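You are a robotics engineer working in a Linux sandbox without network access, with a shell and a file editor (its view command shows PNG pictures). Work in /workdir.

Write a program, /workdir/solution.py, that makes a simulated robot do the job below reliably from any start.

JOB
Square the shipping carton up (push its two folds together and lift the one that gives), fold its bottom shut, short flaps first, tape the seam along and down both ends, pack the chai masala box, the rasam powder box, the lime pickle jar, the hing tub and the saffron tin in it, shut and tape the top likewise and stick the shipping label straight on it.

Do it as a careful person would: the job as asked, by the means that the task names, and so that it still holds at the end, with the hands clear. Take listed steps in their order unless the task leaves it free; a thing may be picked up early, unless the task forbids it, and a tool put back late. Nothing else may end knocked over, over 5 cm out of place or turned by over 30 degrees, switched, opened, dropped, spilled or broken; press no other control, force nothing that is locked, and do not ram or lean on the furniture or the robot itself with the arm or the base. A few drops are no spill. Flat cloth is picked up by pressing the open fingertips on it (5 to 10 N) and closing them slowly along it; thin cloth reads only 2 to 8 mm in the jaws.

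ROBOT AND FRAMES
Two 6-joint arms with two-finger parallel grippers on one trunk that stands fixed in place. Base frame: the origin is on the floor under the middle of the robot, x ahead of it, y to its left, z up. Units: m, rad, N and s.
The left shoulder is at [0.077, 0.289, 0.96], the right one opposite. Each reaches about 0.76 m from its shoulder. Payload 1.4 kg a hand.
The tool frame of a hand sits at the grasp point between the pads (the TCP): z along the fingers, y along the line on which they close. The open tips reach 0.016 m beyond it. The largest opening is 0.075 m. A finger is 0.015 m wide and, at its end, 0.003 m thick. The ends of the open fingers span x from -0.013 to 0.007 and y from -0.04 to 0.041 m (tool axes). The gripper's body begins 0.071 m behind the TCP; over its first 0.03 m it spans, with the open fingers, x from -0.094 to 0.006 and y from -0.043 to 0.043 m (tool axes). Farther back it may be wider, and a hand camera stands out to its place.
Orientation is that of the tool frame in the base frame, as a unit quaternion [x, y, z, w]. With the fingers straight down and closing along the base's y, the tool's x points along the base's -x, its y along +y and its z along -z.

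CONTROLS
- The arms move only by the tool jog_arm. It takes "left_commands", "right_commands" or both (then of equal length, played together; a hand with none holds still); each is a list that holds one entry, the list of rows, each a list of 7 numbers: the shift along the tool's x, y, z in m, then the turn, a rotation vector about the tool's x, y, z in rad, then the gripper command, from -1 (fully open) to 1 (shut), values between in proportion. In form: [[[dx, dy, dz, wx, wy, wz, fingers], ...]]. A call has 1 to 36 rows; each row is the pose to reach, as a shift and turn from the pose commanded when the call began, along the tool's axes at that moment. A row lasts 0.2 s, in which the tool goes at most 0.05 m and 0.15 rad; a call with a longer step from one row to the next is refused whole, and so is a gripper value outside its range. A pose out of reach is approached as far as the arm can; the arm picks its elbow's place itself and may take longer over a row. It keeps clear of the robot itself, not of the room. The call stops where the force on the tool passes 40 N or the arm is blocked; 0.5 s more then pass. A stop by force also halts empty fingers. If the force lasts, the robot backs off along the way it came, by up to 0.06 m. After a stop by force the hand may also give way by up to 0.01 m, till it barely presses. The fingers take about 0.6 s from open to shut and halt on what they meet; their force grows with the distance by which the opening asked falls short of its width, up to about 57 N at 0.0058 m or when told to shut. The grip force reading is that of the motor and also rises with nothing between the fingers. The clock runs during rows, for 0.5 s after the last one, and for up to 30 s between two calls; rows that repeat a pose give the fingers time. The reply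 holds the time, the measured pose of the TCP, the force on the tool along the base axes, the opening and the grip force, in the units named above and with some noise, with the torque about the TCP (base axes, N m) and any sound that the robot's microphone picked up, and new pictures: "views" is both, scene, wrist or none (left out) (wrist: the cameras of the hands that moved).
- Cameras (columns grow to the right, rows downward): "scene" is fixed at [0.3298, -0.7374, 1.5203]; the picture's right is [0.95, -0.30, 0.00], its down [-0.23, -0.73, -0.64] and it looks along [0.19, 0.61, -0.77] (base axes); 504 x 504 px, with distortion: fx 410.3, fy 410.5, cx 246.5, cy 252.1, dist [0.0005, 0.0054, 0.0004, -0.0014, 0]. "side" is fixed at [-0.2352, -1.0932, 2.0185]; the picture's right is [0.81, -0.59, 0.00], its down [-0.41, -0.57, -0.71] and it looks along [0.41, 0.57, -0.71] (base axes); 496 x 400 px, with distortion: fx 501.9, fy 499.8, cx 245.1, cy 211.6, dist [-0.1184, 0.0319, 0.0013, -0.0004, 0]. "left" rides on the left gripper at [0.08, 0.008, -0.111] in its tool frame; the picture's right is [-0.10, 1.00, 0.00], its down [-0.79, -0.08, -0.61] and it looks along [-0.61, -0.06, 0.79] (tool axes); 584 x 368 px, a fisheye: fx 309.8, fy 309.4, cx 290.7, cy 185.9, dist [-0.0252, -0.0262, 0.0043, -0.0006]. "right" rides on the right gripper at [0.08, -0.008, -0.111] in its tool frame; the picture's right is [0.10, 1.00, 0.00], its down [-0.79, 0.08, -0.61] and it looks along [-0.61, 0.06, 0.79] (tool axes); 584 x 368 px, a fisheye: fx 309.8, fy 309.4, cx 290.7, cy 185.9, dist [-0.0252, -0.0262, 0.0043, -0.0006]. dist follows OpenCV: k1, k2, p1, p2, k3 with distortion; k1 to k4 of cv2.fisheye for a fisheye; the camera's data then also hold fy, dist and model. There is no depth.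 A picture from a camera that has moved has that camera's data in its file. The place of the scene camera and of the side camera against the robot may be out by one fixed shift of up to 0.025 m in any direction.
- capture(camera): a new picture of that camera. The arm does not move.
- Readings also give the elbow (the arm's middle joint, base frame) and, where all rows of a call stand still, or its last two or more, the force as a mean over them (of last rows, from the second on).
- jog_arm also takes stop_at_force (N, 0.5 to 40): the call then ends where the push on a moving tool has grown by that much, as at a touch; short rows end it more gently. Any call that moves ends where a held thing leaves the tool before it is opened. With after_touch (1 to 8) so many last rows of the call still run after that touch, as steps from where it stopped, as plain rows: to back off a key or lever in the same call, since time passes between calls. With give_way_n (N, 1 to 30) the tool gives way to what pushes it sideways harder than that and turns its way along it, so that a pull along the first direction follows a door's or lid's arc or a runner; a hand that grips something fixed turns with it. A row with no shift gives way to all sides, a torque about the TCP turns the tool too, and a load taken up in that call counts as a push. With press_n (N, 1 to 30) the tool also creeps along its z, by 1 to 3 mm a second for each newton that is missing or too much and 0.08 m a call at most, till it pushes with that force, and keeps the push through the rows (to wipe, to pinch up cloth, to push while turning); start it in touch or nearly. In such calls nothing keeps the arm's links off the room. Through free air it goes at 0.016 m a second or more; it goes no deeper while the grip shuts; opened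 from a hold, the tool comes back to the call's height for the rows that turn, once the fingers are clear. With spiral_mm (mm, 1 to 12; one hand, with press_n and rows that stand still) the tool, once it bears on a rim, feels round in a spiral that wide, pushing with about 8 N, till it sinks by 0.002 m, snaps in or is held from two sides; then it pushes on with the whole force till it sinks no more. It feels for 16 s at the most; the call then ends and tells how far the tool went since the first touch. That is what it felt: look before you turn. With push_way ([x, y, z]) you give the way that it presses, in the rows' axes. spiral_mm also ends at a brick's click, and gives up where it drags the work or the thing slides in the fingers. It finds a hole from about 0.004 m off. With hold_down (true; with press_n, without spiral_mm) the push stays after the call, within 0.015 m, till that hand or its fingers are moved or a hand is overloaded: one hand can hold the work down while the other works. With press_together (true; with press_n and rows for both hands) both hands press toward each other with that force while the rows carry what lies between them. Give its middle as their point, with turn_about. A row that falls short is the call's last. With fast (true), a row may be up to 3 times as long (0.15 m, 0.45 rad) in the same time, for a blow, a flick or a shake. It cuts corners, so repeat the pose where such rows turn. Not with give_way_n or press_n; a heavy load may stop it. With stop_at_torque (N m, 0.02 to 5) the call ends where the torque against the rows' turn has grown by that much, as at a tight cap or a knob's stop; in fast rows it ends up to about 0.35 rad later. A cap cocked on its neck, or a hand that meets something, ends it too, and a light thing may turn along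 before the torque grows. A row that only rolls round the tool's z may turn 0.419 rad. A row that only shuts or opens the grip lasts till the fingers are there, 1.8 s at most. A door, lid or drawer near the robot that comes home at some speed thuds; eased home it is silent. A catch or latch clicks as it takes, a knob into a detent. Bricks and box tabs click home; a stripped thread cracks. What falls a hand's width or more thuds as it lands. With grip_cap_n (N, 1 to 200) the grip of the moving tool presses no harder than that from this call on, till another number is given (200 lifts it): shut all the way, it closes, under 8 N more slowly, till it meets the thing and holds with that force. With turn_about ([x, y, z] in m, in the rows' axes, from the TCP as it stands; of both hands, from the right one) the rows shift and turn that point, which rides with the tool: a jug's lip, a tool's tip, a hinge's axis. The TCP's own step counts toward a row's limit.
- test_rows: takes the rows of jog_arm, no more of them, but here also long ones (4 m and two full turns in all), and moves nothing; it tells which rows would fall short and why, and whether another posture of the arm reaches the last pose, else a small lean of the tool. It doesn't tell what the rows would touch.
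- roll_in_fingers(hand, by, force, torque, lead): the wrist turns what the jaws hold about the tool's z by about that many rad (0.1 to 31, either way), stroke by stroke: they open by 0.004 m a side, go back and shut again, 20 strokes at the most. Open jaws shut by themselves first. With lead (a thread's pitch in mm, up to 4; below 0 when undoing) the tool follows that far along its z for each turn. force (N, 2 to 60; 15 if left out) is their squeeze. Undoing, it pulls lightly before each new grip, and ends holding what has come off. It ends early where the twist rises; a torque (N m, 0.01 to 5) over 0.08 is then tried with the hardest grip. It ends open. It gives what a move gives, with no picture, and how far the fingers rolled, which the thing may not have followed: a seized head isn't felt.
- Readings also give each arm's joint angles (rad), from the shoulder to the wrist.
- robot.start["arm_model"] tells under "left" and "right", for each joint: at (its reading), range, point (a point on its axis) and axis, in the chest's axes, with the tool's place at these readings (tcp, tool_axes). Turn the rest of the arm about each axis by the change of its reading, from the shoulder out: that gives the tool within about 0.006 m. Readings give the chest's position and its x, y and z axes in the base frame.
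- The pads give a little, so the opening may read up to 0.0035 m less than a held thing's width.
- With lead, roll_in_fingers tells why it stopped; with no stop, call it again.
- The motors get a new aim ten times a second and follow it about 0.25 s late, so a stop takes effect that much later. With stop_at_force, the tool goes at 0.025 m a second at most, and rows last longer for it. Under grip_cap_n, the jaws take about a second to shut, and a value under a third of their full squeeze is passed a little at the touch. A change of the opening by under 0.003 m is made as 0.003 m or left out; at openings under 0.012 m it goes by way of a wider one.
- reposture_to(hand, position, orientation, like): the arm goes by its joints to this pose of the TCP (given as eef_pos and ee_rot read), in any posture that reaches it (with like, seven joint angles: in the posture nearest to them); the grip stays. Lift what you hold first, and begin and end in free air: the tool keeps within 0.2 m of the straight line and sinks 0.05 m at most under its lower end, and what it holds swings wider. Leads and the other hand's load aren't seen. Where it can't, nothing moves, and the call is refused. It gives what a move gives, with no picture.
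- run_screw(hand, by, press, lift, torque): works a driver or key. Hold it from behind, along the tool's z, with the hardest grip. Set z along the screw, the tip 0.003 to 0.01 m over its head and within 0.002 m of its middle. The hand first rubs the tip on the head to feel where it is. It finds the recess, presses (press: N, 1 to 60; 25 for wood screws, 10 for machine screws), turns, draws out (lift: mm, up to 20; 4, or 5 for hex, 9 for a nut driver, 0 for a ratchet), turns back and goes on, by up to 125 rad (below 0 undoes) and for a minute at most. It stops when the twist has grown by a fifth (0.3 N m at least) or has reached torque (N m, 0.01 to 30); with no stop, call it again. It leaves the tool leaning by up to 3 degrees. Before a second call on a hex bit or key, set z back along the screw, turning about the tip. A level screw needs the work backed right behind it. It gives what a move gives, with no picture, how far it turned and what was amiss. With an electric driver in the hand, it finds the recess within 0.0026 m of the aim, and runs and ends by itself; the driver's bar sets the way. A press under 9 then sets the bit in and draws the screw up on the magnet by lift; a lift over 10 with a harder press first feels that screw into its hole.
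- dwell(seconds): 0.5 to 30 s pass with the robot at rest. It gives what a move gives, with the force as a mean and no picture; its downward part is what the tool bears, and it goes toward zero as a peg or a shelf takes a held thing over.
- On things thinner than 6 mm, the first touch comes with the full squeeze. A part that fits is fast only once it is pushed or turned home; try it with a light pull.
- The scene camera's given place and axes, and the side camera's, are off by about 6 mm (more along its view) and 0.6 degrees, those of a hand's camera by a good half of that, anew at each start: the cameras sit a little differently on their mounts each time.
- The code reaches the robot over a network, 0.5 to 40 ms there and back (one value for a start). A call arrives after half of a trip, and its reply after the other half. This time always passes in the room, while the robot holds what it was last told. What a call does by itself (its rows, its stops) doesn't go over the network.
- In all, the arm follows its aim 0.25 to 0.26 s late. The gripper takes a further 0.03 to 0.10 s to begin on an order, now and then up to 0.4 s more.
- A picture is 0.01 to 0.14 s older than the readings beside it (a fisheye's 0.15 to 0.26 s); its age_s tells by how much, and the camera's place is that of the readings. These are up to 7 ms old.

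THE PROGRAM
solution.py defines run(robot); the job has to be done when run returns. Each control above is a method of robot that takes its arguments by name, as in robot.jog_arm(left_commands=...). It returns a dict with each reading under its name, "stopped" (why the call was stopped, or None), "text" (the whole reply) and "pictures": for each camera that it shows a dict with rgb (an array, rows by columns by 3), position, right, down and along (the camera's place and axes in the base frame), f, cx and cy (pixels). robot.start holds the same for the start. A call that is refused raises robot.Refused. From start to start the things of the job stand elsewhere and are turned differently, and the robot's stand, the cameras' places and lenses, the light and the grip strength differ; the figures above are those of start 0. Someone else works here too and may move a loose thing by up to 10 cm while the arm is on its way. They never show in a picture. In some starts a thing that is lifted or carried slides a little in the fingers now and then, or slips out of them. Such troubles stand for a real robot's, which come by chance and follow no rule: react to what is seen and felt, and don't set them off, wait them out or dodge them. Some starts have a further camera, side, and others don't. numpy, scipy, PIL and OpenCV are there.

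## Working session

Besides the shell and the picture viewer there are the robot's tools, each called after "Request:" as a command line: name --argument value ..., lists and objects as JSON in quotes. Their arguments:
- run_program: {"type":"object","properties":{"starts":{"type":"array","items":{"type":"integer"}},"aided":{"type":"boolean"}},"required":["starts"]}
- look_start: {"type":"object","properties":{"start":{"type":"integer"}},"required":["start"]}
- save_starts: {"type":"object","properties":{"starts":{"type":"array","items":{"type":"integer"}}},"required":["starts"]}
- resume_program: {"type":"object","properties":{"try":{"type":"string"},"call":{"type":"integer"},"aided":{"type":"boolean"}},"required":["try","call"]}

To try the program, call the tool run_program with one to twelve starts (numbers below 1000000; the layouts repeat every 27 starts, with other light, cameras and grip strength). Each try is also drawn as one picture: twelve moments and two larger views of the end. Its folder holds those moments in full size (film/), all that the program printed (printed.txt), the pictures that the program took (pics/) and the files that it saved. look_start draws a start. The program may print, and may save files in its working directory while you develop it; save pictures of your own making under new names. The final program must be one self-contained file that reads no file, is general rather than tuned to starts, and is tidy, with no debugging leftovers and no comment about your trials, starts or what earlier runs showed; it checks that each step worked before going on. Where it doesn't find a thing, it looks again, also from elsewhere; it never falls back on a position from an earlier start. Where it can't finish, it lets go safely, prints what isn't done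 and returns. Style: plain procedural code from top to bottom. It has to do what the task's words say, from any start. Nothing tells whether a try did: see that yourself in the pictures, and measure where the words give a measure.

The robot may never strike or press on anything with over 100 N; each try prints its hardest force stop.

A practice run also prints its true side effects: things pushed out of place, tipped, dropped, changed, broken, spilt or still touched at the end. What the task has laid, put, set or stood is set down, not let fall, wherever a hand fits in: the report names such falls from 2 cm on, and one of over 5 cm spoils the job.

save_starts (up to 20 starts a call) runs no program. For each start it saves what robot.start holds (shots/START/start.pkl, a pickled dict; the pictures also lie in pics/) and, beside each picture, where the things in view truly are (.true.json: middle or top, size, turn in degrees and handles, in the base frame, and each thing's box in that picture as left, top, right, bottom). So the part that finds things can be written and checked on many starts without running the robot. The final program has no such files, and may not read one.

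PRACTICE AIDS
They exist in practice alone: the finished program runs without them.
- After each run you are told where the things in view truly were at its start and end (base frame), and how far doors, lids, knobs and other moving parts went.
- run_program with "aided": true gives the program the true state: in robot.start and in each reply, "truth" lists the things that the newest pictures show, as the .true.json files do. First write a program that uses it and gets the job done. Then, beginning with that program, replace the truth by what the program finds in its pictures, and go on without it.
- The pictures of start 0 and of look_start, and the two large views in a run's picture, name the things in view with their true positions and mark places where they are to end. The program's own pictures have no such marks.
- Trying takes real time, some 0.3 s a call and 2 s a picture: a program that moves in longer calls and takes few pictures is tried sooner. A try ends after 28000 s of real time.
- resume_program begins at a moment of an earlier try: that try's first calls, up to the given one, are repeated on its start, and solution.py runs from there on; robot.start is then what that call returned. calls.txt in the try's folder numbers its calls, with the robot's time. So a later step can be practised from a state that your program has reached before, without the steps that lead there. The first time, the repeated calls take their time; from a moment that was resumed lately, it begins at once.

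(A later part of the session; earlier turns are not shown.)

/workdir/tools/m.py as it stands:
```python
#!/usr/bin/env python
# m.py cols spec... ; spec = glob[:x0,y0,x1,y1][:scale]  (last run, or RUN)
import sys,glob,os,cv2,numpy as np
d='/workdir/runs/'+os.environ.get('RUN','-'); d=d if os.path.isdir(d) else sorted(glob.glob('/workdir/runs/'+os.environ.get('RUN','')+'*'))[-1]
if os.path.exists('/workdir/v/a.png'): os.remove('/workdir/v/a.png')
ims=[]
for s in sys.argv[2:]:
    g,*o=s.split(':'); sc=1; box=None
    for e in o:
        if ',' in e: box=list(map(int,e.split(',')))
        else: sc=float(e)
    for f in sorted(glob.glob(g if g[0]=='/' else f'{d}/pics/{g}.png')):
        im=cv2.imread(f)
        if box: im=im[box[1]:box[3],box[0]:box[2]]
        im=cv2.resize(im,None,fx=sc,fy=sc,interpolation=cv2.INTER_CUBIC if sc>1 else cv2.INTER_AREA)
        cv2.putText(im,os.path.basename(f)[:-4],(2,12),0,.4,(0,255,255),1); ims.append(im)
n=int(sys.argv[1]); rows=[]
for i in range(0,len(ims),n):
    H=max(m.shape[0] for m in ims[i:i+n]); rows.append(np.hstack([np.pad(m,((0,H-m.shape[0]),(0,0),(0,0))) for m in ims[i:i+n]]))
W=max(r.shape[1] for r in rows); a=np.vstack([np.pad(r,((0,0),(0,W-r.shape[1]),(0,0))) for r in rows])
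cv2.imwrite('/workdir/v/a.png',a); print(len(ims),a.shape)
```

```bash
cd /workdir; cat src/space.py src/motion.py
```

```text
from motion import *

TABLE = 0.74
# Balls (x, y, z, radius in the tool's frame) that make up a finger, and the rest of the hand.
FINGER = np.array([(.003, .001, .012, .004), (-.009, .001, .012, .004), (.002, .003, -.008, .005), (-.018, .003, -.008, .005),
                   (0, .007, -.032, .008), (-.017, .007, -.032, .008), (-.034, .007, -.032, .008),
                   (-.004, .011, -.058, .011), (-.028, .011, -.058, .011), (-.052, .011, -.058, .011), (-.08, .011, -.07, .012)])
PALM = np.array([(x, y, -.09, .02) for x in (-.014, -.044, -.074) for y in (-.026, 0, .026)] +
                [(-.044, 0, -.125, .034), (-.044, 0, -.166, .04), (.087, 0, -.12, .019)] + [(x, 0, -.119, .007) for x in (0, .012, .024, .036, .048, .06)])


def hand_balls(width):
    finger = FINGER + V(0, width / 2, 0, 0)
    return np.vstack([finger, finger * V(1, -1, 1, 1), PALM])


def balls(h, q, width=None):
    """Centres and radii of balls that cover an arm and what it holds; the first 22 are the fingers."""
    p, R, J, at = fk(h, q, True)
    hand = np.vstack([hand_balls(0.0375 * (1 - G.grip[h]) if width is None else width), G.held[h]])
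    up = J[3:, 4] * (1 if h == 'left' else -1)
    arm = [(*(at[4] + up * .05), .035), (*at[3], .042), (*at[2], .052)]
    arm += [(*(at[2] + (at[3] - at[2]) * t), .042) for t in (.2, .4, .6, .8)]
    arm = np.array(arm)
    P = np.vstack([p + hand[:, :3] @ R.T, arm[:, :3]])
    return root(h) + (P - root(h)) @ turned(G.arm[h][13:16]).T + G.arm[h][10:13], np.r_[hand[:, 3], arm[:, 3]]


def whole(h, q, width=None):
    """The same with the upper arm and the arm's foot, as the other arm meets it."""
    P, r = balls(h, q, width)
    at = fk(h, q, True)[3]
    more = [at[1] + (at[2] - at[1]) * t for t in (0, .25, .5, .75)] + [root(h) - Z * .05]
    return np.vstack([P, more]), np.r_[r, [.055] * 5]


def block(centre, yaw, size):
    return np.asarray(centre, float), rot(Z, yaw), np.asarray(size, float) / 2


def gaps(P, r, blocks):
    """Each ball's distance from the nearest block."""
    best = np.full(len(P), 1.0)
    for c, A, half in blocks:
        d = np.abs((P - c) @ A) - half
        best = np.minimum(best, np.linalg.norm(np.maximum(d, 0), axis=1) + np.minimum(d.max(1), 0))
    return best - r


def other(h):
    return HANDS[1 - HANDS.index(h)]


def room(h, q, skip=(), width=None, mate=None):
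    """An arm's distance from the things that are known, and from the other arm's balls."""
    P, r = balls(h, q, width)
    gap = gaps(P, r, [b for name, b in G.blocks.items() if name not in skip]).min()
    if mate is not None:
        gap = min(gap, (np.linalg.norm(P[:, None] - mate[0], axis=2) - r[:, None] - mate[1]).min())
    return gap


def merit(h, poses, touch=(), skip=(), width=None):
    """Above zero if some poses are all in reach and clear, up to 0.025 with ease. The fingers may touch some things; others are skipped."""
    solved = [solve(h, *e[:2]) for e in poses]
    ease = min(0.025, (min(m for q, m in solved) - 0.06) * 0.08)
    for q, _ in solved if ease > 0 else ():
        P, r = balls(h, q, width)
        gap = gaps(P, r, [b for name, b in G.blocks.items() if name not in skip and name not in touch])
        ease = min(ease, gap.min(), gaps(P[22:], r[22:], [G.blocks[name] for name in touch if name in G.blocks]).min())
    return ease


def strides(way, pace):
    out = []
    for a, b in zip(way, way[1:]):
        n = 1 + int(np.abs(b - a).max() / pace)
        out += [a + (b - a) * i / n for i in range(1, n + 1)]
    return out


def route(h, goal, width, mate):
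    """Joint way points to a goal that keep clear of everything; the roomiest that was found."""
    start = G.q[h]
    ends = [(q, room(h, q, (), width, mate)) for q in (start, goal)]

    def lack(way, worst):
        most = 0.0
        steps = strides(way, 0.07)
        for q in steps[1::3] + steps[::3] + steps[2::3]:
            need = min(0.03, *(gap - 0.003 + 0.04 * np.abs(q - e).max() for e, gap in ends))
            most = max(most, need - room(h, q, (), width, mate))
            if most >= worst:
                break
        return most

    best = (lack([start, goal], 9), [start, goal])
    rng = np.random.default_rng(0)
    for i in range(250):
        if best[0] <= 0:
            break
        spread, vias = 0.03 + i * 0.001, []
        for t in ((0.5,), (0.0, 1.0), (0.2, 0.8))[i % 3]:
            p, R = place_of(h, start + (goal - start) * t)
            d = rng.normal(0, spread, 3) * V(0.6, 0.6, 0.7)
            p = p + V(d[0], d[1], abs(d[2]) + spread / 2) - R[:, 2] * spread * rng.random()
            vias += [q for q, m in (solve(h, p, between((p, R), (p, lean(heading(h, p), 45)), k)[1]) for k in (0, 0.15, 0.3, 0.6)) if m > 0.3][:1]
        way = [start, *vias, goal]
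        best = min(best, (lack(way, best[0]), way), key=lambda e: e[0])
    if best[0] > 0: log('   !! route', h, round(best[0], 3), [round(e[1], 3) for e in ends])  # dev
    return best[1]


def travel(goals, grip=None, pace=0.11, hold=1, **kw):
    """Takes the hands by their joints to {hand: (p, R)}, round what is in the way."""
    end = {h: reach(h, *g[:2]) for h, g in goals.items()}
    grips = {h: G.grip[h] if grip is None else grip for h in end}
    width = {h: 0.0375 * (1 - min(grips[h], G.grip[h])) for h in end}
    if len(end) == 2:
        ways = {h: strides(route(h, end[h], width[h], None), pace) for h in end}
        n = max(map(len, ways.values()))
        ways = {h: [w[min(i, len(w) - 1)] for i in range(n + hold)] for h, w in ways.items()}
        apart = [room('left', a, G.blocks, width['left'], whole('right', b, width['right'])) for a, b in zip(ways['left'], ways['right'])]
        if min(apart) > min(0.04, apart[0] - 0.005, apart[-1] - 0.005):
            return drive({h: [(q, grips[h]) for q in ways[h]] for h in end}, 0, **kw)
    for h in sorted(end, key=lambda h: -room(h, end[h], G.blocks, width[h], whole(other(h), G.q[other(h)]))):
        way = strides(route(h, end[h], width[h], whole(other(h), G.q[other(h)])), pace)
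        if not drive({h: [(q, grips[h]) for q in way + way[-1:] * hold]}, 0, **kw):
            return False
    return True
from geo import *
import re
from types import SimpleNamespace

HANDS = ('left', 'right')
SIDE = {'left': 1.0, 'right': -1.0}
SLACK = V(0.0063, 0.004, 0.009, 0.014, 0.015, 0.017)
SLACK_BY_LOAD = V(0, 0.019, 0.006, 0.009, 0.018, 0)
STIFF = V(80, 80, 80, 10, 10, 10)
BACKLASH = V(0.003, 0.0015, 0.0005, 0.0015, 0.003, 0.004)
# One arm's unknowns: joint offsets (6), sag (4), shift and turn of its root (6), shift and turn of its camera (6).
ARM_MEAN = np.r_[np.zeros(6), 0.008, 0.0, 0.012, 0.012, np.zeros(12)]
ARM_SPREAD = np.r_[0.012, 0.015, 0.02, 0.04, 0.04, 0.03, 0.008, 0.015, 0.01, 0.01, [0.008] * 3, [0.01] * 3, [0.003] * 3, [0.007] * 3]


G = SimpleNamespace()


class Trouble(Exception):
    """A step that could not be done."""


class Slipped(Trouble):
    """What a hand carried has left it."""


def log(*a):  # dev
    G.__dict__.get('say', print)(*a)  # dev


def begin(robot):
    G.robot, G.r, G.heard, G.adrift, G.refusals = robot, robot.start, '', set(HANDS), 0
    G.cmd, G.q, G.way, G.bias, G.grip, G.arm, G.load, G.mount, G.push, G.point, G.held, G.empty = ({} for _ in range(12))
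    G.fixed, G.cast, G.level, G.blocks, G.at = ({} for _ in range(5))
    G.box, G.carried, G.home, G.needed = SimpleNamespace(flaps={}), None, None, np.zeros((0, 4))
    for h in HANDS:
        G.arm[h], G.load[h], G.grip[h], G.way[h] = ARM_MEAN.copy(), None, -1.0, np.zeros(6)
        G.point[h], G.held[h] = Z * 0.016, np.zeros((0, 4))
        cam, (p, R) = cam_of(G.r['pictures'][h]), read_pose(h)
        G.mount[h] = (R.T @ (cam['p'] - p), R.T @ cam['R'])
        resync(h)


def read_pose(h):
    return np.array(G.r[h + '_eef_pos'], float), Rot.from_quat(G.r[h + '_ee_rot']).as_matrix()


def weight(h, q):
    """Rough torques of the arm's own weight on its joints."""
    p, R, J, _ = fk(h, q, True)
    F = -Z * 11.8
    t = J.T @ np.r_[F, np.cross(R @ V(-0.04, 0, -0.12), F)]
    upper, fore = 0.264 * math.sin(q[1]), 0.176 * math.sin(q[1] + q[2] - 0.24)
    return V(0, (t[1] + 19.1 * upper + 12.8 * fore) / 8, (t[2] + 12.8 * fore) / 4, t[3], t[4], 0)


def unseen(h, q, way, arm):
    """What the joints truly stand beyond their readings: offsets, sag and backlash."""
    return arm[:6] + np.r_[0, arm[6:10], 0] * weight(h, q) - BACKLASH * way


def root(h):
    return V(0.06, 0.3 if h == 'left' else -0.3, 0.96)


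def place_of(h, q, arm=None):
    arm = G.arm[h] if arm is None else arm
    p, R = fk(h, q)
    B = turned(arm[13:16])
    return root(h) + B @ (p - root(h)) + arm[10:13], B @ R


def solve(h, p, R):
    B = turned(G.arm[h][13:16])
    return ik(h, root(h) + B.T @ (p - G.arm[h][10:13] - root(h)), B.T @ R)


def reach(h, p, R):
    """Joints for a pose; where the elbow or the wrist would be at its end, the hand leans outward about its working point."""
    point, axis = p + R @ G.point[h], rot(Z, deg(heading(h, p))) @ Y
    for tilt in range(21):
        B = rot(axis, -deg(tilt)) @ R
        q = solve(h, point - B @ G.point[h], B)[0]
        if q[2] > 0.5 and q[3] < LIM[3, 1] - 0.1:
            break
    G.eased = tilt  # dev
    if tilt > 8 and 'say' in vars(G) and time.time() - vars(G).get('told', 0) > 0.5: G.told = time.time(); log('   !! eased', h, tilt, p.round(3))  # dev
    return q


def joints(h):
    q = ik(h, *read_pose(h))[0]
    return q + unseen(h, q, G.way[h], G.arm[h])


def pose(h):
    return place_of(h, joints(h))


def aim(h):
    return place_of(h, G.q[h])


def resync(h):
    G.cmd[h], G.q[h], G.way[h], G.bias[h], G.push[h] = read_pose(h), joints(h), np.zeros(6), np.zeros(6), np.zeros(3)


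def unload(h):
    G.load[h], G.point[h], G.held[h] = None, Z * 0.016, np.zeros((0, 4))


def anchor(h):
    """Rows count from the robot's commanded pose; this makes it the one on record. Where that is refused, it is done later."""
    p, R = G.cmd[h]
    try:
        G.r = G.robot.reposture_to(hand=h, position=p.tolist(), orientation=Rot.from_matrix(R).as_quat().tolist(), like=G.r[h + '_joint angles'])
        G.adrift.discard(h)
    except G.robot.Refused:
        G.adrift.add(h)


def eye(h, p, R, arm=None):
    """Place and axes of a hand's camera when the tool stands at p, R."""
    arm = G.arm[h] if arm is None else arm
    return p + R @ (G.mount[h][0] + arm[16:19]), R @ turned(arm[19:22]) @ G.mount[h][1]


def view(name):
    """The newest picture of a camera, with its calibrated place."""
    cam = cam_of(G.r['pictures'][name])
    if name in HANDS:
        cam['p'], cam['R'] = eye(name, *pose(name))
        cam['q'], cam['way'] = ik(name, *read_pose(name))[0], G.way[name]
    elif name in G.fixed:
        cam['p'], cam['R'] = G.fixed[name]
    cam['name'] = name
    return cam


def lead(h, q, way, push):
    """How far the joints' aims must lead to overcome friction, to bear the load and to push with the fingertips."""
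    p, R, J, _ = fk(h, q, True)
    wrench = np.r_[push, np.cross(R @ G.point[h], push)]
    if G.load[h]:
        F = Z * G.load[h][0] * 9.81
        wrench += np.r_[F, np.cross(R @ G.load[h][1], F)]
    torque, own = J.T @ wrench, weight(h, q)
    borne = np.abs(own - torque / V(1, 8, 4, 1, 1, 1))
    return torque / STIFF + (SLACK + SLACK_BY_LOAD * borne) * way - V(0, 0.001, 0.001, 0.002, 0, 0) - V(0, 0.003, 0, 0, 0.01, 0) * own


def lasting(h, p, R, push):
    """A push, lessened where it needs so long a lead that the robot would in time take the arm for blocked."""
    J = fk(h, reach(h, p, R), True)[2]
    give = J.T @ np.r_[push, np.cross(R @ G.point[h], push)] / STIFF
    return push * 0.115 / max(0.115, np.linalg.norm(J[:3] @ give))


def between(a, b, t):
    return a[0] + (b[0] - a[0]) * t, a[1] @ turned(rotvec(a[1].T @ b[1]) * t)


def span(a, b, step, turn):
    return max(1, math.ceil(np.linalg.norm(b[0] - a[0]) / step - 1e-6), math.ceil(np.linalg.norm(rotvec(a[1].T @ b[1])) / turn - 1e-6))


def go(ways, step=0.035, turn=0.12, **kw):
    """ways: {hand: [(p, R[, grip[, push]]), ...]}; the hands pass their way points together."""
    last = {h: (*aim(h), G.grip[h], G.push[h]) for h in ways}
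    track = {h: [] for h in ways}
    for i in range(max(len(w) for w in ways.values())):
        nxt = {}
        for h, w in ways.items():
            e = w[min(i, len(w) - 1)]
            nxt[h] = (*e, *last[h][len(e):])
        n = max(span(last[h], nxt[h], step, turn) for h in ways)
        for h in ways:
            for k in range(1, n + 1):
                q = reach(h, *between(last[h], nxt[h], k / n))
                track[h].append((q, nxt[h][2], last[h][3] + (nxt[h][3] - last[h][3]) * k / n))
        last = nxt
    return drive(track, **kw)


def ask(call, **args):
    """Makes a call that moves nothing, and again where the controller breaks it off."""
    for _ in range(3):
        try:
            G.r = {**G.r, **call(**args)}
            return
        except G.robot.Refused:
            pass
    raise Trouble('the robot does not answer')


def halted(moving):
    """After a stop both hands' commands are their readings; a hand that was holding something down pushes again."""
    holding = {h: [(G.q[h], G.grip[h], G.push[h])] * 2 for h in HANDS if h not in moving and G.push[h].any()}
    for h in HANDS:
        resync(h)
        G.adrift.add(h)
    if holding:
        drive(holding, 0)


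def drive(track, again=2, **kw):
    """Plays tracks of (joints, grip[, push]), with the aims led by the joints' friction and the sag under load.

    Where the controller breaks a call off, or a hard touch stops the robot, the rest of the track is played again."""
    track = {h: [(*e, G.push[h])[:3] for e in entries] for h, entries in track.items()}
    for h in G.adrift & set(track):
        anchor(h)
    steps, index, prev = [], [], dict(G.cmd)
    way, q0 = dict(G.way), dict(G.q)
    for i in range(len(next(iter(track.values())))):
        now = {}
        for h in track:
            q, g, F = track[h][i]
            way[h] = np.clip(way[h] + (q - q0[h]) / 0.004, -1, 1)
            G.bias[h] = G.bias[h] * np.exp(-np.abs(q - q0[h]) / 0.12 - np.abs(q - q0[h]).max() / 0.5)
            q0[h] = q
            qc = q - unseen(h, q, way[h], G.arm[h]) + G.bias[h] + lead(h, q, way[h], F)
            qc = np.clip(qc, LIM[:, 0] + V(0.01, 0.01, 0.26, 0.01, 0.03, 0.01), LIM[:, 1] - V(0.01, 0.01, 0.01, 0.01, 0.03, 0.01))
            now[h] = (fk(h, qc), g, q, way[h], F)
        n = max(span(prev[h], now[h][0], 0.048, 0.145) for h in track)
        steps += [{h: (between(prev[h], now[h][0], k / n), *now[h][1:]) for h in track} for k in range(1, n + 1)]
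        index += [i] * n
        prev = {h: now[h][0] for h in track}
    for i in range(0, len(steps), 36):
        part, args = steps[i:i + 36], {}
        for h in track:
            p0, R0 = G.cmd[h]
            args[h + '_commands'] = [[[*map(float, R0.T @ (s[h][0][0] - p0)), *map(float, rotvec(R0.T @ s[h][0][1])), float(s[h][1])] for s in part]]
        try:
            G.r = G.robot.jog_arm(**args, **kw)
        except G.robot.Refused as refusal:
            log('   !! refused', refusal)  # dev
            G.refusals += 1
            if G.refusals > 8:
                raise Trouble(str(refusal))
            ask(G.robot.dwell, seconds=0.5)
            halted(track)
            row = min(range(len(part)), key=lambda k: max(np.abs(part[k][h][2] - G.q[h]).max() for h in track))
            return drive({h: track[h][index[i + row]:] for h in track}, again, **kw)
        G.heard += G.r['text']
        ended = re.search(r'(?:stopped in|out of reach[^:]*:) row (\d+)', G.r['text'])
        row = min(len(part), int(ended[1])) - 1 if ended else len(part) - 1
        for h in track:
            G.cmd[h], G.grip[h], G.q[h], G.way[h], G.push[h] = part[row][h]
        if G.r['stopped']:
            why = G.r['text']
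            halted(track)
            for h in re.findall(r'(left|right) hand\): the held thing left', why):
                if G.load[h]:
                    unload(h)
                    raise Slipped(f'something slipped out of the {h} hand')
            return again > 0 and 'passed its limit' in why and drive({h: track[h][index[i + row]:] + track[h][-1:] for h in track}, again - 1, **kw)
        if ended:
            for h in re.findall(r'(left|right) hand out of reach', G.r['text']):
                resync(h)
                G.adrift.add(h)
            return False
    return True


def together(steps, **kw):
    """Both hands go through steps of {hand: way point}."""
    return go({h: [s[h] for s in steps] for h in HANDS}, **kw)


def settle(*hands, tries=2, tol=0.002):
    """Nudges the joints until the readings agree with the aims."""
    for _ in range(tries):
        track = {}
        for h in hands:
            e = G.q[h] - joints(h)
            a, b = aim(h), pose(h)
            if np.linalg.norm(a[0] - b[0]) < tol and np.abs(e).max() < 0.012:
                continue
            big = np.abs(e) > V(0.0015, 0.0015, 0.002, 0.003, 0.004, 0.008)
            same = big & (np.sign(e) == np.sign(G.way[h]))
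            G.bias[h] = np.clip(G.bias[h] + np.where(same, e, 0.5 * e * big), -0.05, 0.05)
            G.way[h] = np.where(big & ~same, np.sign(e), G.way[h])
            track[h] = [(G.q[h], G.grip[h])] * 2
        if not track:
            break
        drive(track)


def fingers(h, g, **kw):
    return drive({h: [(G.q[h], g)] * 2}, **kw)


def fingertip(h):
    p, R = pose(h)
    return p + R @ G.point[h]


def lag(h):
    return pose(h)[0] - aim(h)[0]


def lean(heading, tilt, roll=0.0):
    """Tool axes: fingers tilted from straight down toward a heading, then rolled (degrees)."""
    return rot(Z, deg(heading)) @ rot(Y, -deg(tilt)) @ DOWN @ rot(Z, deg(roll))


def heading(h, p):
    return math.degrees(math.atan2(p[1] - (0.3 if h == 'left' else -0.3), p[0] - 0.06))


def tip(p, R, *g):
    return (np.asarray(p, float) - R[:, 2] * 0.016, R, *g)


def swing(goals, grip=None, rate=0.11, hold=0, **kw):
    """Goes by the joints to {hand: (p, R)}."""
    end = {h: reach(h, *g[:2]) for h, g in goals.items()}
    n = 1 + int(max(np.abs(end[h] - G.q[h]).max() for h in end) / rate)
    return drive({h: [(G.q[h] + (end[h] - G.q[h]) * min(1, i / n), G.grip[h] if grip is None else grip) for i in range(1, n + hold + 1)] for h in end}, **kw)
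```

```bash
cd /workdir; cat src/things.py src/scene.py; RUN=112_start43 tools/m.py cols '*_left:0,0,584,368:0.7' 2>&1 | tail -3; ls runs/112_start43/pics | grep png | head -60
```

```text
from calib import *
import itertools
from scipy.optimize import minimize

# Least and greatest hue (degrees) and saturation of the colours that things are told by.
HUES = {'red': (-14, 9, 0.3, 1), 'orange': (10, 23, 0.55, 1), 'tape': (20, 38, 0.53, 1), 'card': (24, 41, 0.27, 0.9), 'yellow': (41, 58, 0.6, 1),
        'cream': (42, 62, 0.22, 0.55), 'lime': (75, 124, 0.25, 1), 'green': (128, 168, 0.27, 1)}
# Length, breadth, height, whether it is round, and colours.
GOODS = {'hing tub': (0.04, 0.04, 0.062, True, 'yellow red'), 'saffron tin': (0.046, 0.046, 0.036, True, 'red'),
         'lime pickle jar': (0.052, 0.052, 0.07, True, 'lime cream'), 'chai masala box': (0.056, 0.034, 0.075, False, 'green'),
         'rasam powder box': (0.056, 0.034, 0.075, False, 'orange')}


def colours(cam):
    """A picture's pixels by colour."""
    if 'colours' not in cam:
        brown(cam)
        hue, sat, val = cv2.split(cv2.cvtColor(cam['im'] / 255, cv2.COLOR_RGB2HSV))
        hue = (hue + 40) % 360 - 40
        px = project(cam, ground(0.34, 0.72, -0.7, 0.34, TABLE, 0.006))
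        px = px[in_view(cam, px, 2)].astype(int)
        s, v = sat[px[:, 1], px[:, 0]], val[px[:, 1], px[:, 0]]
        v = v[(s < 0.09) & (v > 0.33)]
        if len(v) > 600:
            G.level[cam['name']] = np.percentile(v, 60)
        level = G.level.get(cam['name'], 0.55)
        C = {name: (hue > a) & (hue < b) & (sat > c) & (sat <= d) & (val > 0.3 * level) for name, (a, b, c, d) in HUES.items()}
        C['red'] &= (val > 0.65 * level) | (sat > 0.7)
        C['white'] = (sat < 0.25) & (val > min(1.35 * level, 0.92))
        C['paper'] = C['white'] | ((sat > 0.08) & (sat < 0.27) & (hue > 20) & (hue < 65) & (val > 1.05 * level))
        C['table'] = (sat < 0.12) & (val > 0.65 * level) & ~C['paper']
        C['drab'] = C['table'] | ((sat < 0.27) & (hue > 5) & (hue < 45) & (val > 0.6 * level) & ~C['white'])
        C['dark'] = (sat < 0.35) & (val < 0.6 * level)
        cam['colours'] = C
    return cam['colours']


def votes(cam, kind):
    """Where a picture speaks for a thing (1) and against it (-1); kind is 'its colours / colours that cannot hide it'."""
    if kind not in cam:
        C = colours(cam)
        yes, no = (sum((C[name] for name in names.split()), np.zeros(cam['rgb'].shape[:2], np.float32)) > 0 for names in kind.split('/'))
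        cam[kind] = cv2.GaussianBlur((yes.astype(np.float32) - (no & ~yes)) * unhidden(cam), (0, 0), 0.8)
    return cam[kind]


def sweep(cams, stamp, turns, area, avoid=()):
    """The place in an area at which some points [(kind, x, y, z)] of a thing best match the pictures."""
    cell, rim = 0.005, 0.005 * math.ceil(max(math.hypot(x, y) for _, x, y, _ in stamp) / 0.005 + 1)
    maps = {}
    for kind, z in {(e[0], e[3]) for e in stamp}:
        P = ground(area[0] - rim, area[1] + rim, area[2] - rim, area[3] + rim, TABLE + z, cell)
        maps[kind, z] = 0
        for cam in cams:
            px = project(cam, P)
            maps[kind, z] += sample(votes(cam, kind), px) * (in_view(cam, px, 2) & ((P - cam['p']) @ cam['R'][:, 2] > 0))
    k = round(rim / cell)
    P = P[k:-k, k:-k]
    free = np.ones(P.shape[:2])
    for x, y, r in avoid:
        free *= np.hypot(P[..., 0] - x, P[..., 1] - y) > r
    best = (-np.inf, None)
    for t in np.radians(turns):
        total = 0
        for kind, x, y, z in stamp:
            i, j = k + np.round(rot(Z, t)[:2, :2] @ V(x, y) / cell).astype(int)
            total = total + maps[kind, z][i:i + P.shape[0], j:j + P.shape[1]]
        total = cv2.GaussianBlur(total * free / len(stamp), (0, 0), 1.0) - 100 * (1 - free)
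        i = np.unravel_index(total.argmax(), total.shape)
        if total[i] > best[0]:
            best = (total[i], V(*P[i][:2], t))
    return best[1]


def windows(cams, parts, margin):
    """For each picture that shows the parts, the votes round them at a scale that suits their size."""
    out = []
    for cam in cams:
        P = np.vstack([np.vstack(lumps) for lumps in parts.values()])
        if ((P - cam['p']) @ cam['R'][:, 2]).max() < 0.03:
            continue
        px, H, W = project(cam, P), *cam['rgb'].shape[:2]
        pad = margin * cam['f'][0] / np.linalg.norm(P.mean(0) - cam['p']) + 2
        lo, hi = np.maximum(px.min(0) - pad, 0).astype(int), np.minimum(px.max(0) + pad, (W, H)).astype(int)
        if (hi - lo).min() > 4:
            k = int(np.clip(400 / (hi - lo).max(), 1, 4))
            out.append((cam, lo, k, {kind: cv2.resize(votes(cam, kind)[lo[1]:hi[1], lo[0]:hi[0]], None, fx=k, fy=k) for kind in parts}))
    return out


def outlines(window, parts):
    """For each kind, a window's votes and the mask of the convex lumps of that kind."""
    cam, lo, k, crops = window
    for kind, lumps in parts.items():
        px = np.clip(((project(cam, np.vstack(lumps)) - lo + 0.5) * k - 0.5) * 16, -3e5, 3e5).astype(np.int32)
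        mask, i = np.zeros(crops[kind].shape, np.uint8), 0
        for lump in lumps:
            cv2.fillConvexPoly(mask, cv2.convexHull(px[i:i + len(lump)]), 1, cv2.LINE_8, 4)
            i += len(lump)
        yield crops[kind], mask


def support(cams, parts):
    """The sum of the votes inside the outline of some parts."""
    return sum(crop[mask > 0].sum() / w[2] ** 2 for w in windows(cams, parts, 0.0) for crop, mask in outlines(w, parts))


def match(cams, shape, x, steps, margin=0.04):
    """Moves a shape's unknowns x till its outline best matches the pictures.

    shape(x) gives {kind: [points of a convex lump]}. Returns x, the share of the votes inside the outline that
    speak for it, and the share of the outline that they fill in the best picture."""
    x, steps = np.array(x, float), np.array(steps, float)
    for scale in (1.0, 0.3):
        wins = windows(cams, shape(x), margin)
        if not wins:
            return x, 0.0, 0.0

        def lack(d):
            parts = shape(x + d * steps)
            return 2.0 * d @ d - sum(cv2.mean(crop, mask)[0] * cv2.countNonZero(mask) / w[2] ** 2 for w in wins for crop, mask in outlines(w, parts))
        simplex = np.vstack([np.zeros(len(x)), np.eye(len(x)) * scale]) - scale / (len(x) + 1)
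        x = x + steps * minimize(lack, simplex[0], method='Nelder-Mead', options=dict(initial_simplex=simplex, xatol=0.03, fatol=1e9, maxfev=70 * len(x))).x
    tally = np.array([sum(V(np.maximum(crop[mask > 0], 0).sum(), np.abs(crop[mask > 0]).sum(), mask.sum()) for crop, mask in outlines(w, shape(x))) / w[2] ** 2 for w in wins])
    return x, tally[:, 0].sum() / (tally[:, 1].sum() + 1), (tally[:, 0] / (tally[:, 2] + 30)).max()


def good_shape(name):
    a, b, high, is_round, hues = GOODS[name]
    body = drum(0, 0, a / 2, 0, high) if is_round else cuboid(-a / 2, a / 2, -b / 2, b / 2, 0, high)
    return lambda x: {hues + ' / drab': [placed(x, body)]}


def fit_good(cams, name, x, turns):
    """Place (x, y, turn) of one of the goods near x, starting from each of some turns; None if it is not there."""
    steps = (0.008, 0.008, 0.0 if GOODS[name][3] else 0.16 * len(turns), 0.003)
    fits = [match(cams, good_shape(name), (*x[:2], t, 0), steps, 0.02) for t in turns]
    x, pure, full = max(fits, key=lambda e: e[1] + e[2])
    log('   found', name, x.round(4), round(pure, 2), round(full, 2))  # dev
    return x[:3] if pure > 0.65 and full > 0.4 else None


def find_good(cams, name):
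    """Place (x, y, turn) of one of the goods, or None."""
    _, _, high, is_round, hues = GOODS[name]
    kind = hues + ' / drab'
    own = hues.split()[0] + ' / drab red yellow'
    stamp = [(kind, x, y, high * 0.5) for x, y in ((0.012, 0), (-0.012, 0), (0, 0.012), (0, -0.012))] + [(kind, 0, 0, high * 0.9), (kind, 0, 0, high * 0.1)]
    stamp += [(own, 0, 0, high * (0.95 if 'lime' in own else 0.2))] * 4
    avoid = [(*G.at[n][:2], 0.03) for n in GOODS if n != name and n in G.at]
    avoid += [(*placed(G.at['gun'][:3], V(x, -0.01, 0))[:2], 0.06) for x in (-0.12, -0.05, 0.04) if 'gun' in G.at]
    return fit_good(cams, name, sweep(cams, stamp, [0], (0.2, 0.85, -0.35, 0.46), avoid), [0] if is_round else [0, 1.05, 2.1])


# The tape gun's roll, its hub and its handle, in its frame: x to its nose, y to the top of its roll, z up as it lies.
ROLL, HUB, HANDLE = drum(0.039, 0.008, 0.054, -0.024, 0.024), drum(0.039, 0.008, 0.038, 0.024, 0.026), cuboid(-0.1535, -0.025, -0.029, -0.009, -0.016, 0.016)
RED, HEAD = 'red / table card', block((0.07, 0, 0), 0, (0.17, 0.125, 0.058))


def gun_frame(x):
    """Origin and axes of the gun at x = (x, y, turn) as it lies flat on the table, or at x = (x, y, turn, height, pitch, roll)."""
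    high, pitch, roll = x[3:] if len(x) > 3 else (0, 0, 0)
    return V(x[0], x[1], TABLE + 0.029 + high), rot(Z, x[2]) @ rot(Y, pitch) @ rot(X, roll)


def gun_shape(x):
    p, A = gun_frame(x)
    return {'tape red / table': [p + ROLL @ A.T], RED: [p + HUB @ A.T, p + HANDLE @ A.T]}


def fit_gun(cams, guesses, margin):
    """Place of the tape gun near one of some guesses, or None if it is not there."""
    fits = [match(cams, gun_shape, x, (0.006, 0.006, 0.06, 0.008, 0.08, 0.15)[:len(x)], margin) for x in guesses]
    x, pure, full = max(fits, key=lambda e: support(cams, {RED: gun_shape(e[0])[RED]}))
    log('   found gun', x.round(3), round(pure, 2), round(full, 2))  # dev
    if len(x) > 3 and x[3] < 0.015 and gun_frame(x)[1][2, 2] > 0.94:
        return fit_gun(cams, [x[:3]], margin)
    return x if pure > (0.8 if len(x) == 3 else 0.88) and full > 0.4 else None


def find_gun(cams):
    """Place of the tape gun however it lies or stands, or None; first its handle, hub and roll are sought in a grid of votes in space."""
    cell, size = 0.01, (72, 120, 40)
    P = V(0.18, -0.9, TABLE - 0.01) + cell * np.indices(size).reshape(3, -1).T
    red, roll = np.zeros((2, len(P)), np.float32)
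    for cam in cams:
        px = project(cam, P)
        shown = in_view(cam, px, 2) & ((P - cam['p']) @ cam['R'][:, 2] > 0.05)
        for grid, kind in ((red, 'red / table'), (roll, 'tape red / table')):
            vote = shown * sample(votes(cam, kind), px)
            grid += np.minimum(vote, 2 * vote)
    solid = [G.blocks['table']] + ([block(G.box.c - Z * 0.12, G.box.psi, (WIDE, LONG, 0.2))] if G.box.flaps else [])
    red, roll = np.where(gaps(P, 0, solid) < 0, -3, np.clip((red, roll), -3, 3))
    middle, ring = V(-0.09, -0.019, 0), drum(0, 0, 1, 0, 0)[::8]
    stamp = [(red, X * x) for x in (-0.055, -0.03, 0, 0.03, 0.055)]
    stamp += [(grid, V(0.039, 0.008, z) + d * r - middle) for d in ring for grid, r, z in ((red, 0.024, 0.025), (roll, 0.047, -0.008))]
    at, rated, guesses = np.argsort(-red)[:np.clip((red > 1.3).sum(), 1, 6000)], [], []
    for turn, pitch, side in np.radians(list(itertools.product(range(-180, 180, 10), range(-60, 61, 12), range(-120, 121, 30)))):
        A = gun_frame((0, 0, turn, 0, pitch, side))[1]
        score = sum(grid.take(at + int(np.round(A @ d / cell) @ (size[1] * size[2], size[2], 1)), mode='clip') for grid, d in stamp)
        p = P[at[score.argmax()]] - A @ middle
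        rated.append((score.max(), A, V(p[0], p[1], turn, p[2] - TABLE - 0.029, pitch, side)))
    for score, A, x in sorted(rated, key=lambda e: -e[0])[:600]:
        if score > 1.25 * len(stamp) and len(guesses) < 5 and all(np.trace(A.T @ gun_frame(y)[1]) < 2.4 for y in guesses):
            guesses.append(x)
            log('   hunt', len(at), round(score, 1), x.round(2))  # dev
    return fit_gun(cams, guesses, 0.03) if guesses else None


def find_label(cams, area=(0.35, 0.85, -0.15, 0.4)):
    """Middle and heading (from its free end into the feeder) of the label, or None."""
    stamp = [('white /', x, y, 0.075) for x in (-0.048, -0.024, 0, 0.024, 0.048) for y in (-0.03, 0.03)]
    stamp += [('/ white', x, y, 0.075) for x in (-0.048, -0.024, 0, 0.024, 0.048) for y in (-0.05, 0.05)]
    stamp += [('dark / white', 0.072, y, 0.075) for y in (-0.03, 0, 0.03)] + [('/ white', -0.07, y, 0.075) for y in (-0.03, 0, 0.03)]

    def shape(x):
        return {'white / table': [placed(x, cuboid(-0.057, 0.057, -0.038, 0.038, 0.075, 0.075))]}
    avoid = [(*placed(G.at['leaflet'], V(x, y, 0))[:2], 0.09) for x in (0.05, 0.15) for y in np.linspace(-0.18, 0.18, 7)]
    x, pure, full = match(cams, shape, sweep(cams, stamp, range(-90, 90, 6), area, avoid), (0.005, 0.005, 0.08), 0.02)
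    log('   found label', x.round(4), round(pure, 2), round(full, 2))  # dev
    return x if pure > 0.55 and full > 0.4 else None


def find_leaflet(cams):
    """Middle of the leaflet's front edge on the table, and the way it leans back."""
    stamp = [('paper / table', 0.02, y, 0.027) for y in np.linspace(-0.19, 0.19, 7)] + [('table / paper', -0.015, y, 0) for y in np.linspace(-0.19, 0.19, 7)]
    stamp += [('table / paper', 0.02, y, 0.027) for y in (-0.23, 0.23)]
    return sweep(cams, stamp, range(-24, 25, 2), (0.6, 0.95, -0.5, 0.1))


def find_edge(cams, axis, lo, hi, along):
    """Where along an axis (0 or 1), between lo and hi, the table top ends."""
    u, v = np.meshgrid(np.arange(min(lo, hi) - 0.016, max(lo, hi) + 0.016, 0.002), np.arange(*along, 0.01), indexing='ij')
    P = np.stack([*((u, v), (v, u))[axis], np.full(u.shape, TABLE)], -1)
    step = 0
    for cam in cams:
        px = project(cam, P)
        top = sample(votes(cam, 'table /'), px)[::int(np.sign(hi - lo))]
        seen = (in_view(cam, px, 2) & ((P - cam['p']) @ cam['R'][:, 2] > 0))[::int(np.sign(hi - lo))]
        step = step + sum(((top[8 + k:len(top) - 8 + k] - top[8 - k:len(top) - 8 - k]) * (seen[16:] & seen[:-16])).sum(1) for k in (2, 4, 8))
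    return u[::int(np.sign(hi - lo)), 0][8 + step.argmax()]
from carton import *

# Poses (place, heading, tilt, roll) from which the hands look over the table, and shifts of them for a second and third look.
OVERVIEW = {'left': [(0.43, 0.1, 0.97, -60, 10, -100), (0.27, 0.11, 0.97, -50, 20, -50), (0.48, 0.25, 0.95, -50, 10, 10)],
            'right': [(0.48, -0.53, 1.0, -50, 40, -100), (0.22, -0.64, 0.97, -20, 20, -10), (0.46, -0.27, 1.04, -40, 30, 10)]}
ELSEWHERE = (V(0, 0, 0), V(0.04, -0.03, 0.01), V(0.02, 0.04, -0.02))


def note(name, x):
    """Records where a thing stands on the table, also as an obstacle."""
    G.at[name] = x
    if name in GOODS:
        a, b, high, is_round, _ = GOODS[name]
        G.blocks[name] = block(placed(x, Z * high / 2), x[2], (a - 0.004 * is_round, b - 0.004 * is_round, high))
    elif name == 'gun':
        p, A = gun_frame(x)
        G.blocks['gun'] = (p + A @ HEAD[0], A, HEAD[2])
        G.blocks['handle'] = (p + A @ V(-0.085, -0.019, 0), A, V(0.07, 0.011, 0.017))
    elif name == 'label':
        G.blocks['feeder'] = block(placed(x, V(0.026, 0, 0.0375)), x[2], (0.12, 0.118, 0.075))
        G.blocks['label'] = block(placed(x, Z * 0.073), x[2], (0.114, 0.076, 0.004))
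    elif name == 'leaflet':
        A = rot(Z, x[2]) @ rot(Y, -math.atan2(0.265, 0.193))
        G.blocks['leaflet'] = (placed(x, V(0, 0, 0)) + A @ V(0.164, 0, -0.03), A, V(0.164, 0.22, 0.035))


def overview(hands, attempt):
    cams = []
    for i in range(3):
        travel({h: (V(*OVERVIEW[h][i][:3]) + ELSEWHERE[attempt], lean(*OVERVIEW[h][i][3:])) for h in hands}, grip=-1.0, hold=2)
        cams += [snap(h) for h in hands]
    return cams + [snap(name) for name in G.watchers]


def spot_thing(cams, name):
    return find_gun(cams) if name == 'gun' else find_label(cams) if name == 'label' else find_good(cams, name)


def find(name, first=0):
    """Looks the table over for a thing, and again from elsewhere."""
    for attempt in range(first - (name == 'gun' and not first), len(ELSEWHERE)):
        x = spot_thing(look('right') + [snap('left')] if attempt < 0 else overview(['right' if name == 'gun' else 'left'], attempt), name)
        if x is not None:
            note(name, x)
            return x
    raise Trouble(f'the {name} is not to be seen')


def recheck(names):
    """Looks anew for those of some goods that the last look showed to be gone from their places."""
    for name in names:
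        if support(G.cams, good_shape(name)(G.at[name])) < -20:
            log('   gone', name)  # dev
            find(name)


def furnish(front, left, right):
    G.table = (front, left, right)
    G.blocks['wall'] = block((0.5, left + 0.11, 1), 0, (2, 0.1, 2))
    G.blocks['table'] = block(((front + 1) / 2, (left + right) / 2, TABLE - 0.04), 0, (1 - front, left - right, 0.08))


def survey():
    """Finds the table's edges and everything on it."""
    G.blocks.update(wall=block((0.5, 0.46, 1), 0, (2, 0.1, 2)), stand=block((0, 0, 0.68), 0, (0.32, 0.9, 0.41)), mast=block((-0.02, 0, 1.2), 0, (0.1, 0.1, 0.7)))
    cams = overview(HANDS, 0)
    furnish(find_edge(cams, 0, 0.22, 0.40, (-0.72, 0.32)), find_edge(cams, 1, 0.52, 0.3, (0.36, 0.8)), find_edge(cams, 1, -0.95, -0.65, (0.36, 0.8)))
    note('leaflet', find_leaflet(cams))
    for name in ('gun', *GOODS, 'label'):
        x = spot_thing(cams, name)
        note(name, find(name, 1) if x is None else x)
        G.spy.thing(name)  # dev
  File "/workdir/tools/m.py", line 17, in <module>
    n=int(sys.argv[1]); rows=[]
ValueError: invalid literal for int() with base 10: 'cols'
221_side.png
226_left.png
227_scene.png
228_side.png
230_right.png
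231_scene.png
232_side.png
233_left.png
235_right.png
236_scene.png
237_side.png
241_right.png
242_scene.png
243_side.png
251_right.png
252_scene.png
253_side.png
254_left.png
256_right.png
258_right.png
260_right.png
261_scene.png
262_side.png
264_right.png
266_right.png
268_right.png
269_scene.png
270_side.png
```

```bash
cd /workdir; grep -n "merit(" src/*.py | cut -c1-200; grep -n "\[22:\]\|\[:22\]\|balls(" src/*.py | cut -c1-160; RUN=112_start43 tools/m.py 3 '226_left' '227_scene' '230_right' '233_left' '235_right' '251_right' 
```

```text
src/erect.py:24:        return merit(h, [edge_pose(h, start + (end - start) * k, half, off, *angles, gap) for gap in (0, 0.02)], ('table', 'carton'), GOODS, 0.0)
src/erect.py:120:    along = max((12, 18, 24, 30, 36), key=lambda along: merit('left', some(along)[:1], ('table', 'carton'), GOODS, 0.0))
src/handling.py:29:    rated = [(merit('left', [good_pose(name, x, turn, tilt, back) for back in (0, 0.028, 0.055)], ('table',), (name,), min(0.075, width + 0.022))
src/handling.py:159:                    if merit('left', poses, ('table',), (name,), grasp[3] + 0.02) > 0.01 and (not tilts or grasps(name, G.aside[0], tilts, True)):
src/handling.py:213:    return min(merit('right', poses, under, ('gun', 'handle', 'carton'), 0.05), 2 * (0.012 - sunk))
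src/pack.py:91:            return min(0.012, merit('left', poses, ('feeder', 'label'), (), 0.036)) - 1.2e-4 * abs(way[0]) - 4e-4 * abs(way[1] - 78)
src/space.py:63:def merit(h, poses, touch=(), skip=(), width=None):
src/erect.py:45:    return np.vstack([np.column_stack([points, np.full(len(points), 0.015)])] + [np.column_stack(balls('left', reach('left', *e[:2]), 0.0)) for 
src/handling.py:34:def good_balls(name, x, turn, tilt):
src/handling.py:70:                G.held['left'], G.load['left'] = good_balls(name, x, turn, tilt), (0.1, np.zeros(3))
src/handling.py:196:    hand = hand_balls(0.05)
src/handling.py:211:    (p, R), hand = poses[0], hand_balls(0.05)
src/pack.py:25:    load, near = good_balls(name, np.zeros(3), 0, tilt), [b for n, b in G.blocks.items() if n not in ('table', name)]
src/pack.py:31:            P, r = balls('left', q, GOODS[name][1] + 0.012)
src/space.py:12:def hand_balls(width):
src/space.py:17:def balls(h, q, width=None):
src/space.py:20:    hand = np.vstack([hand_balls(0.0375 * (1 - G.grip[h]) if width is None else width), G.held[h]])
src/space.py:31:    P, r = balls(h, q, width)
src/space.py:56:    P, r = balls(h, q, width)
src/space.py:68:        P, r = balls(h, q, width)
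src/space.py:70:        ease = min(ease, gap.min(), gaps(P[22:], r[22:], [G.blocks[name] for name in touch if name in G.blocks]).min())
src/vision.py:220:    G.arm = {'left': fit.x[:22], 'right': fit.x[22:44]}
6 (872, 1752, 3)
```

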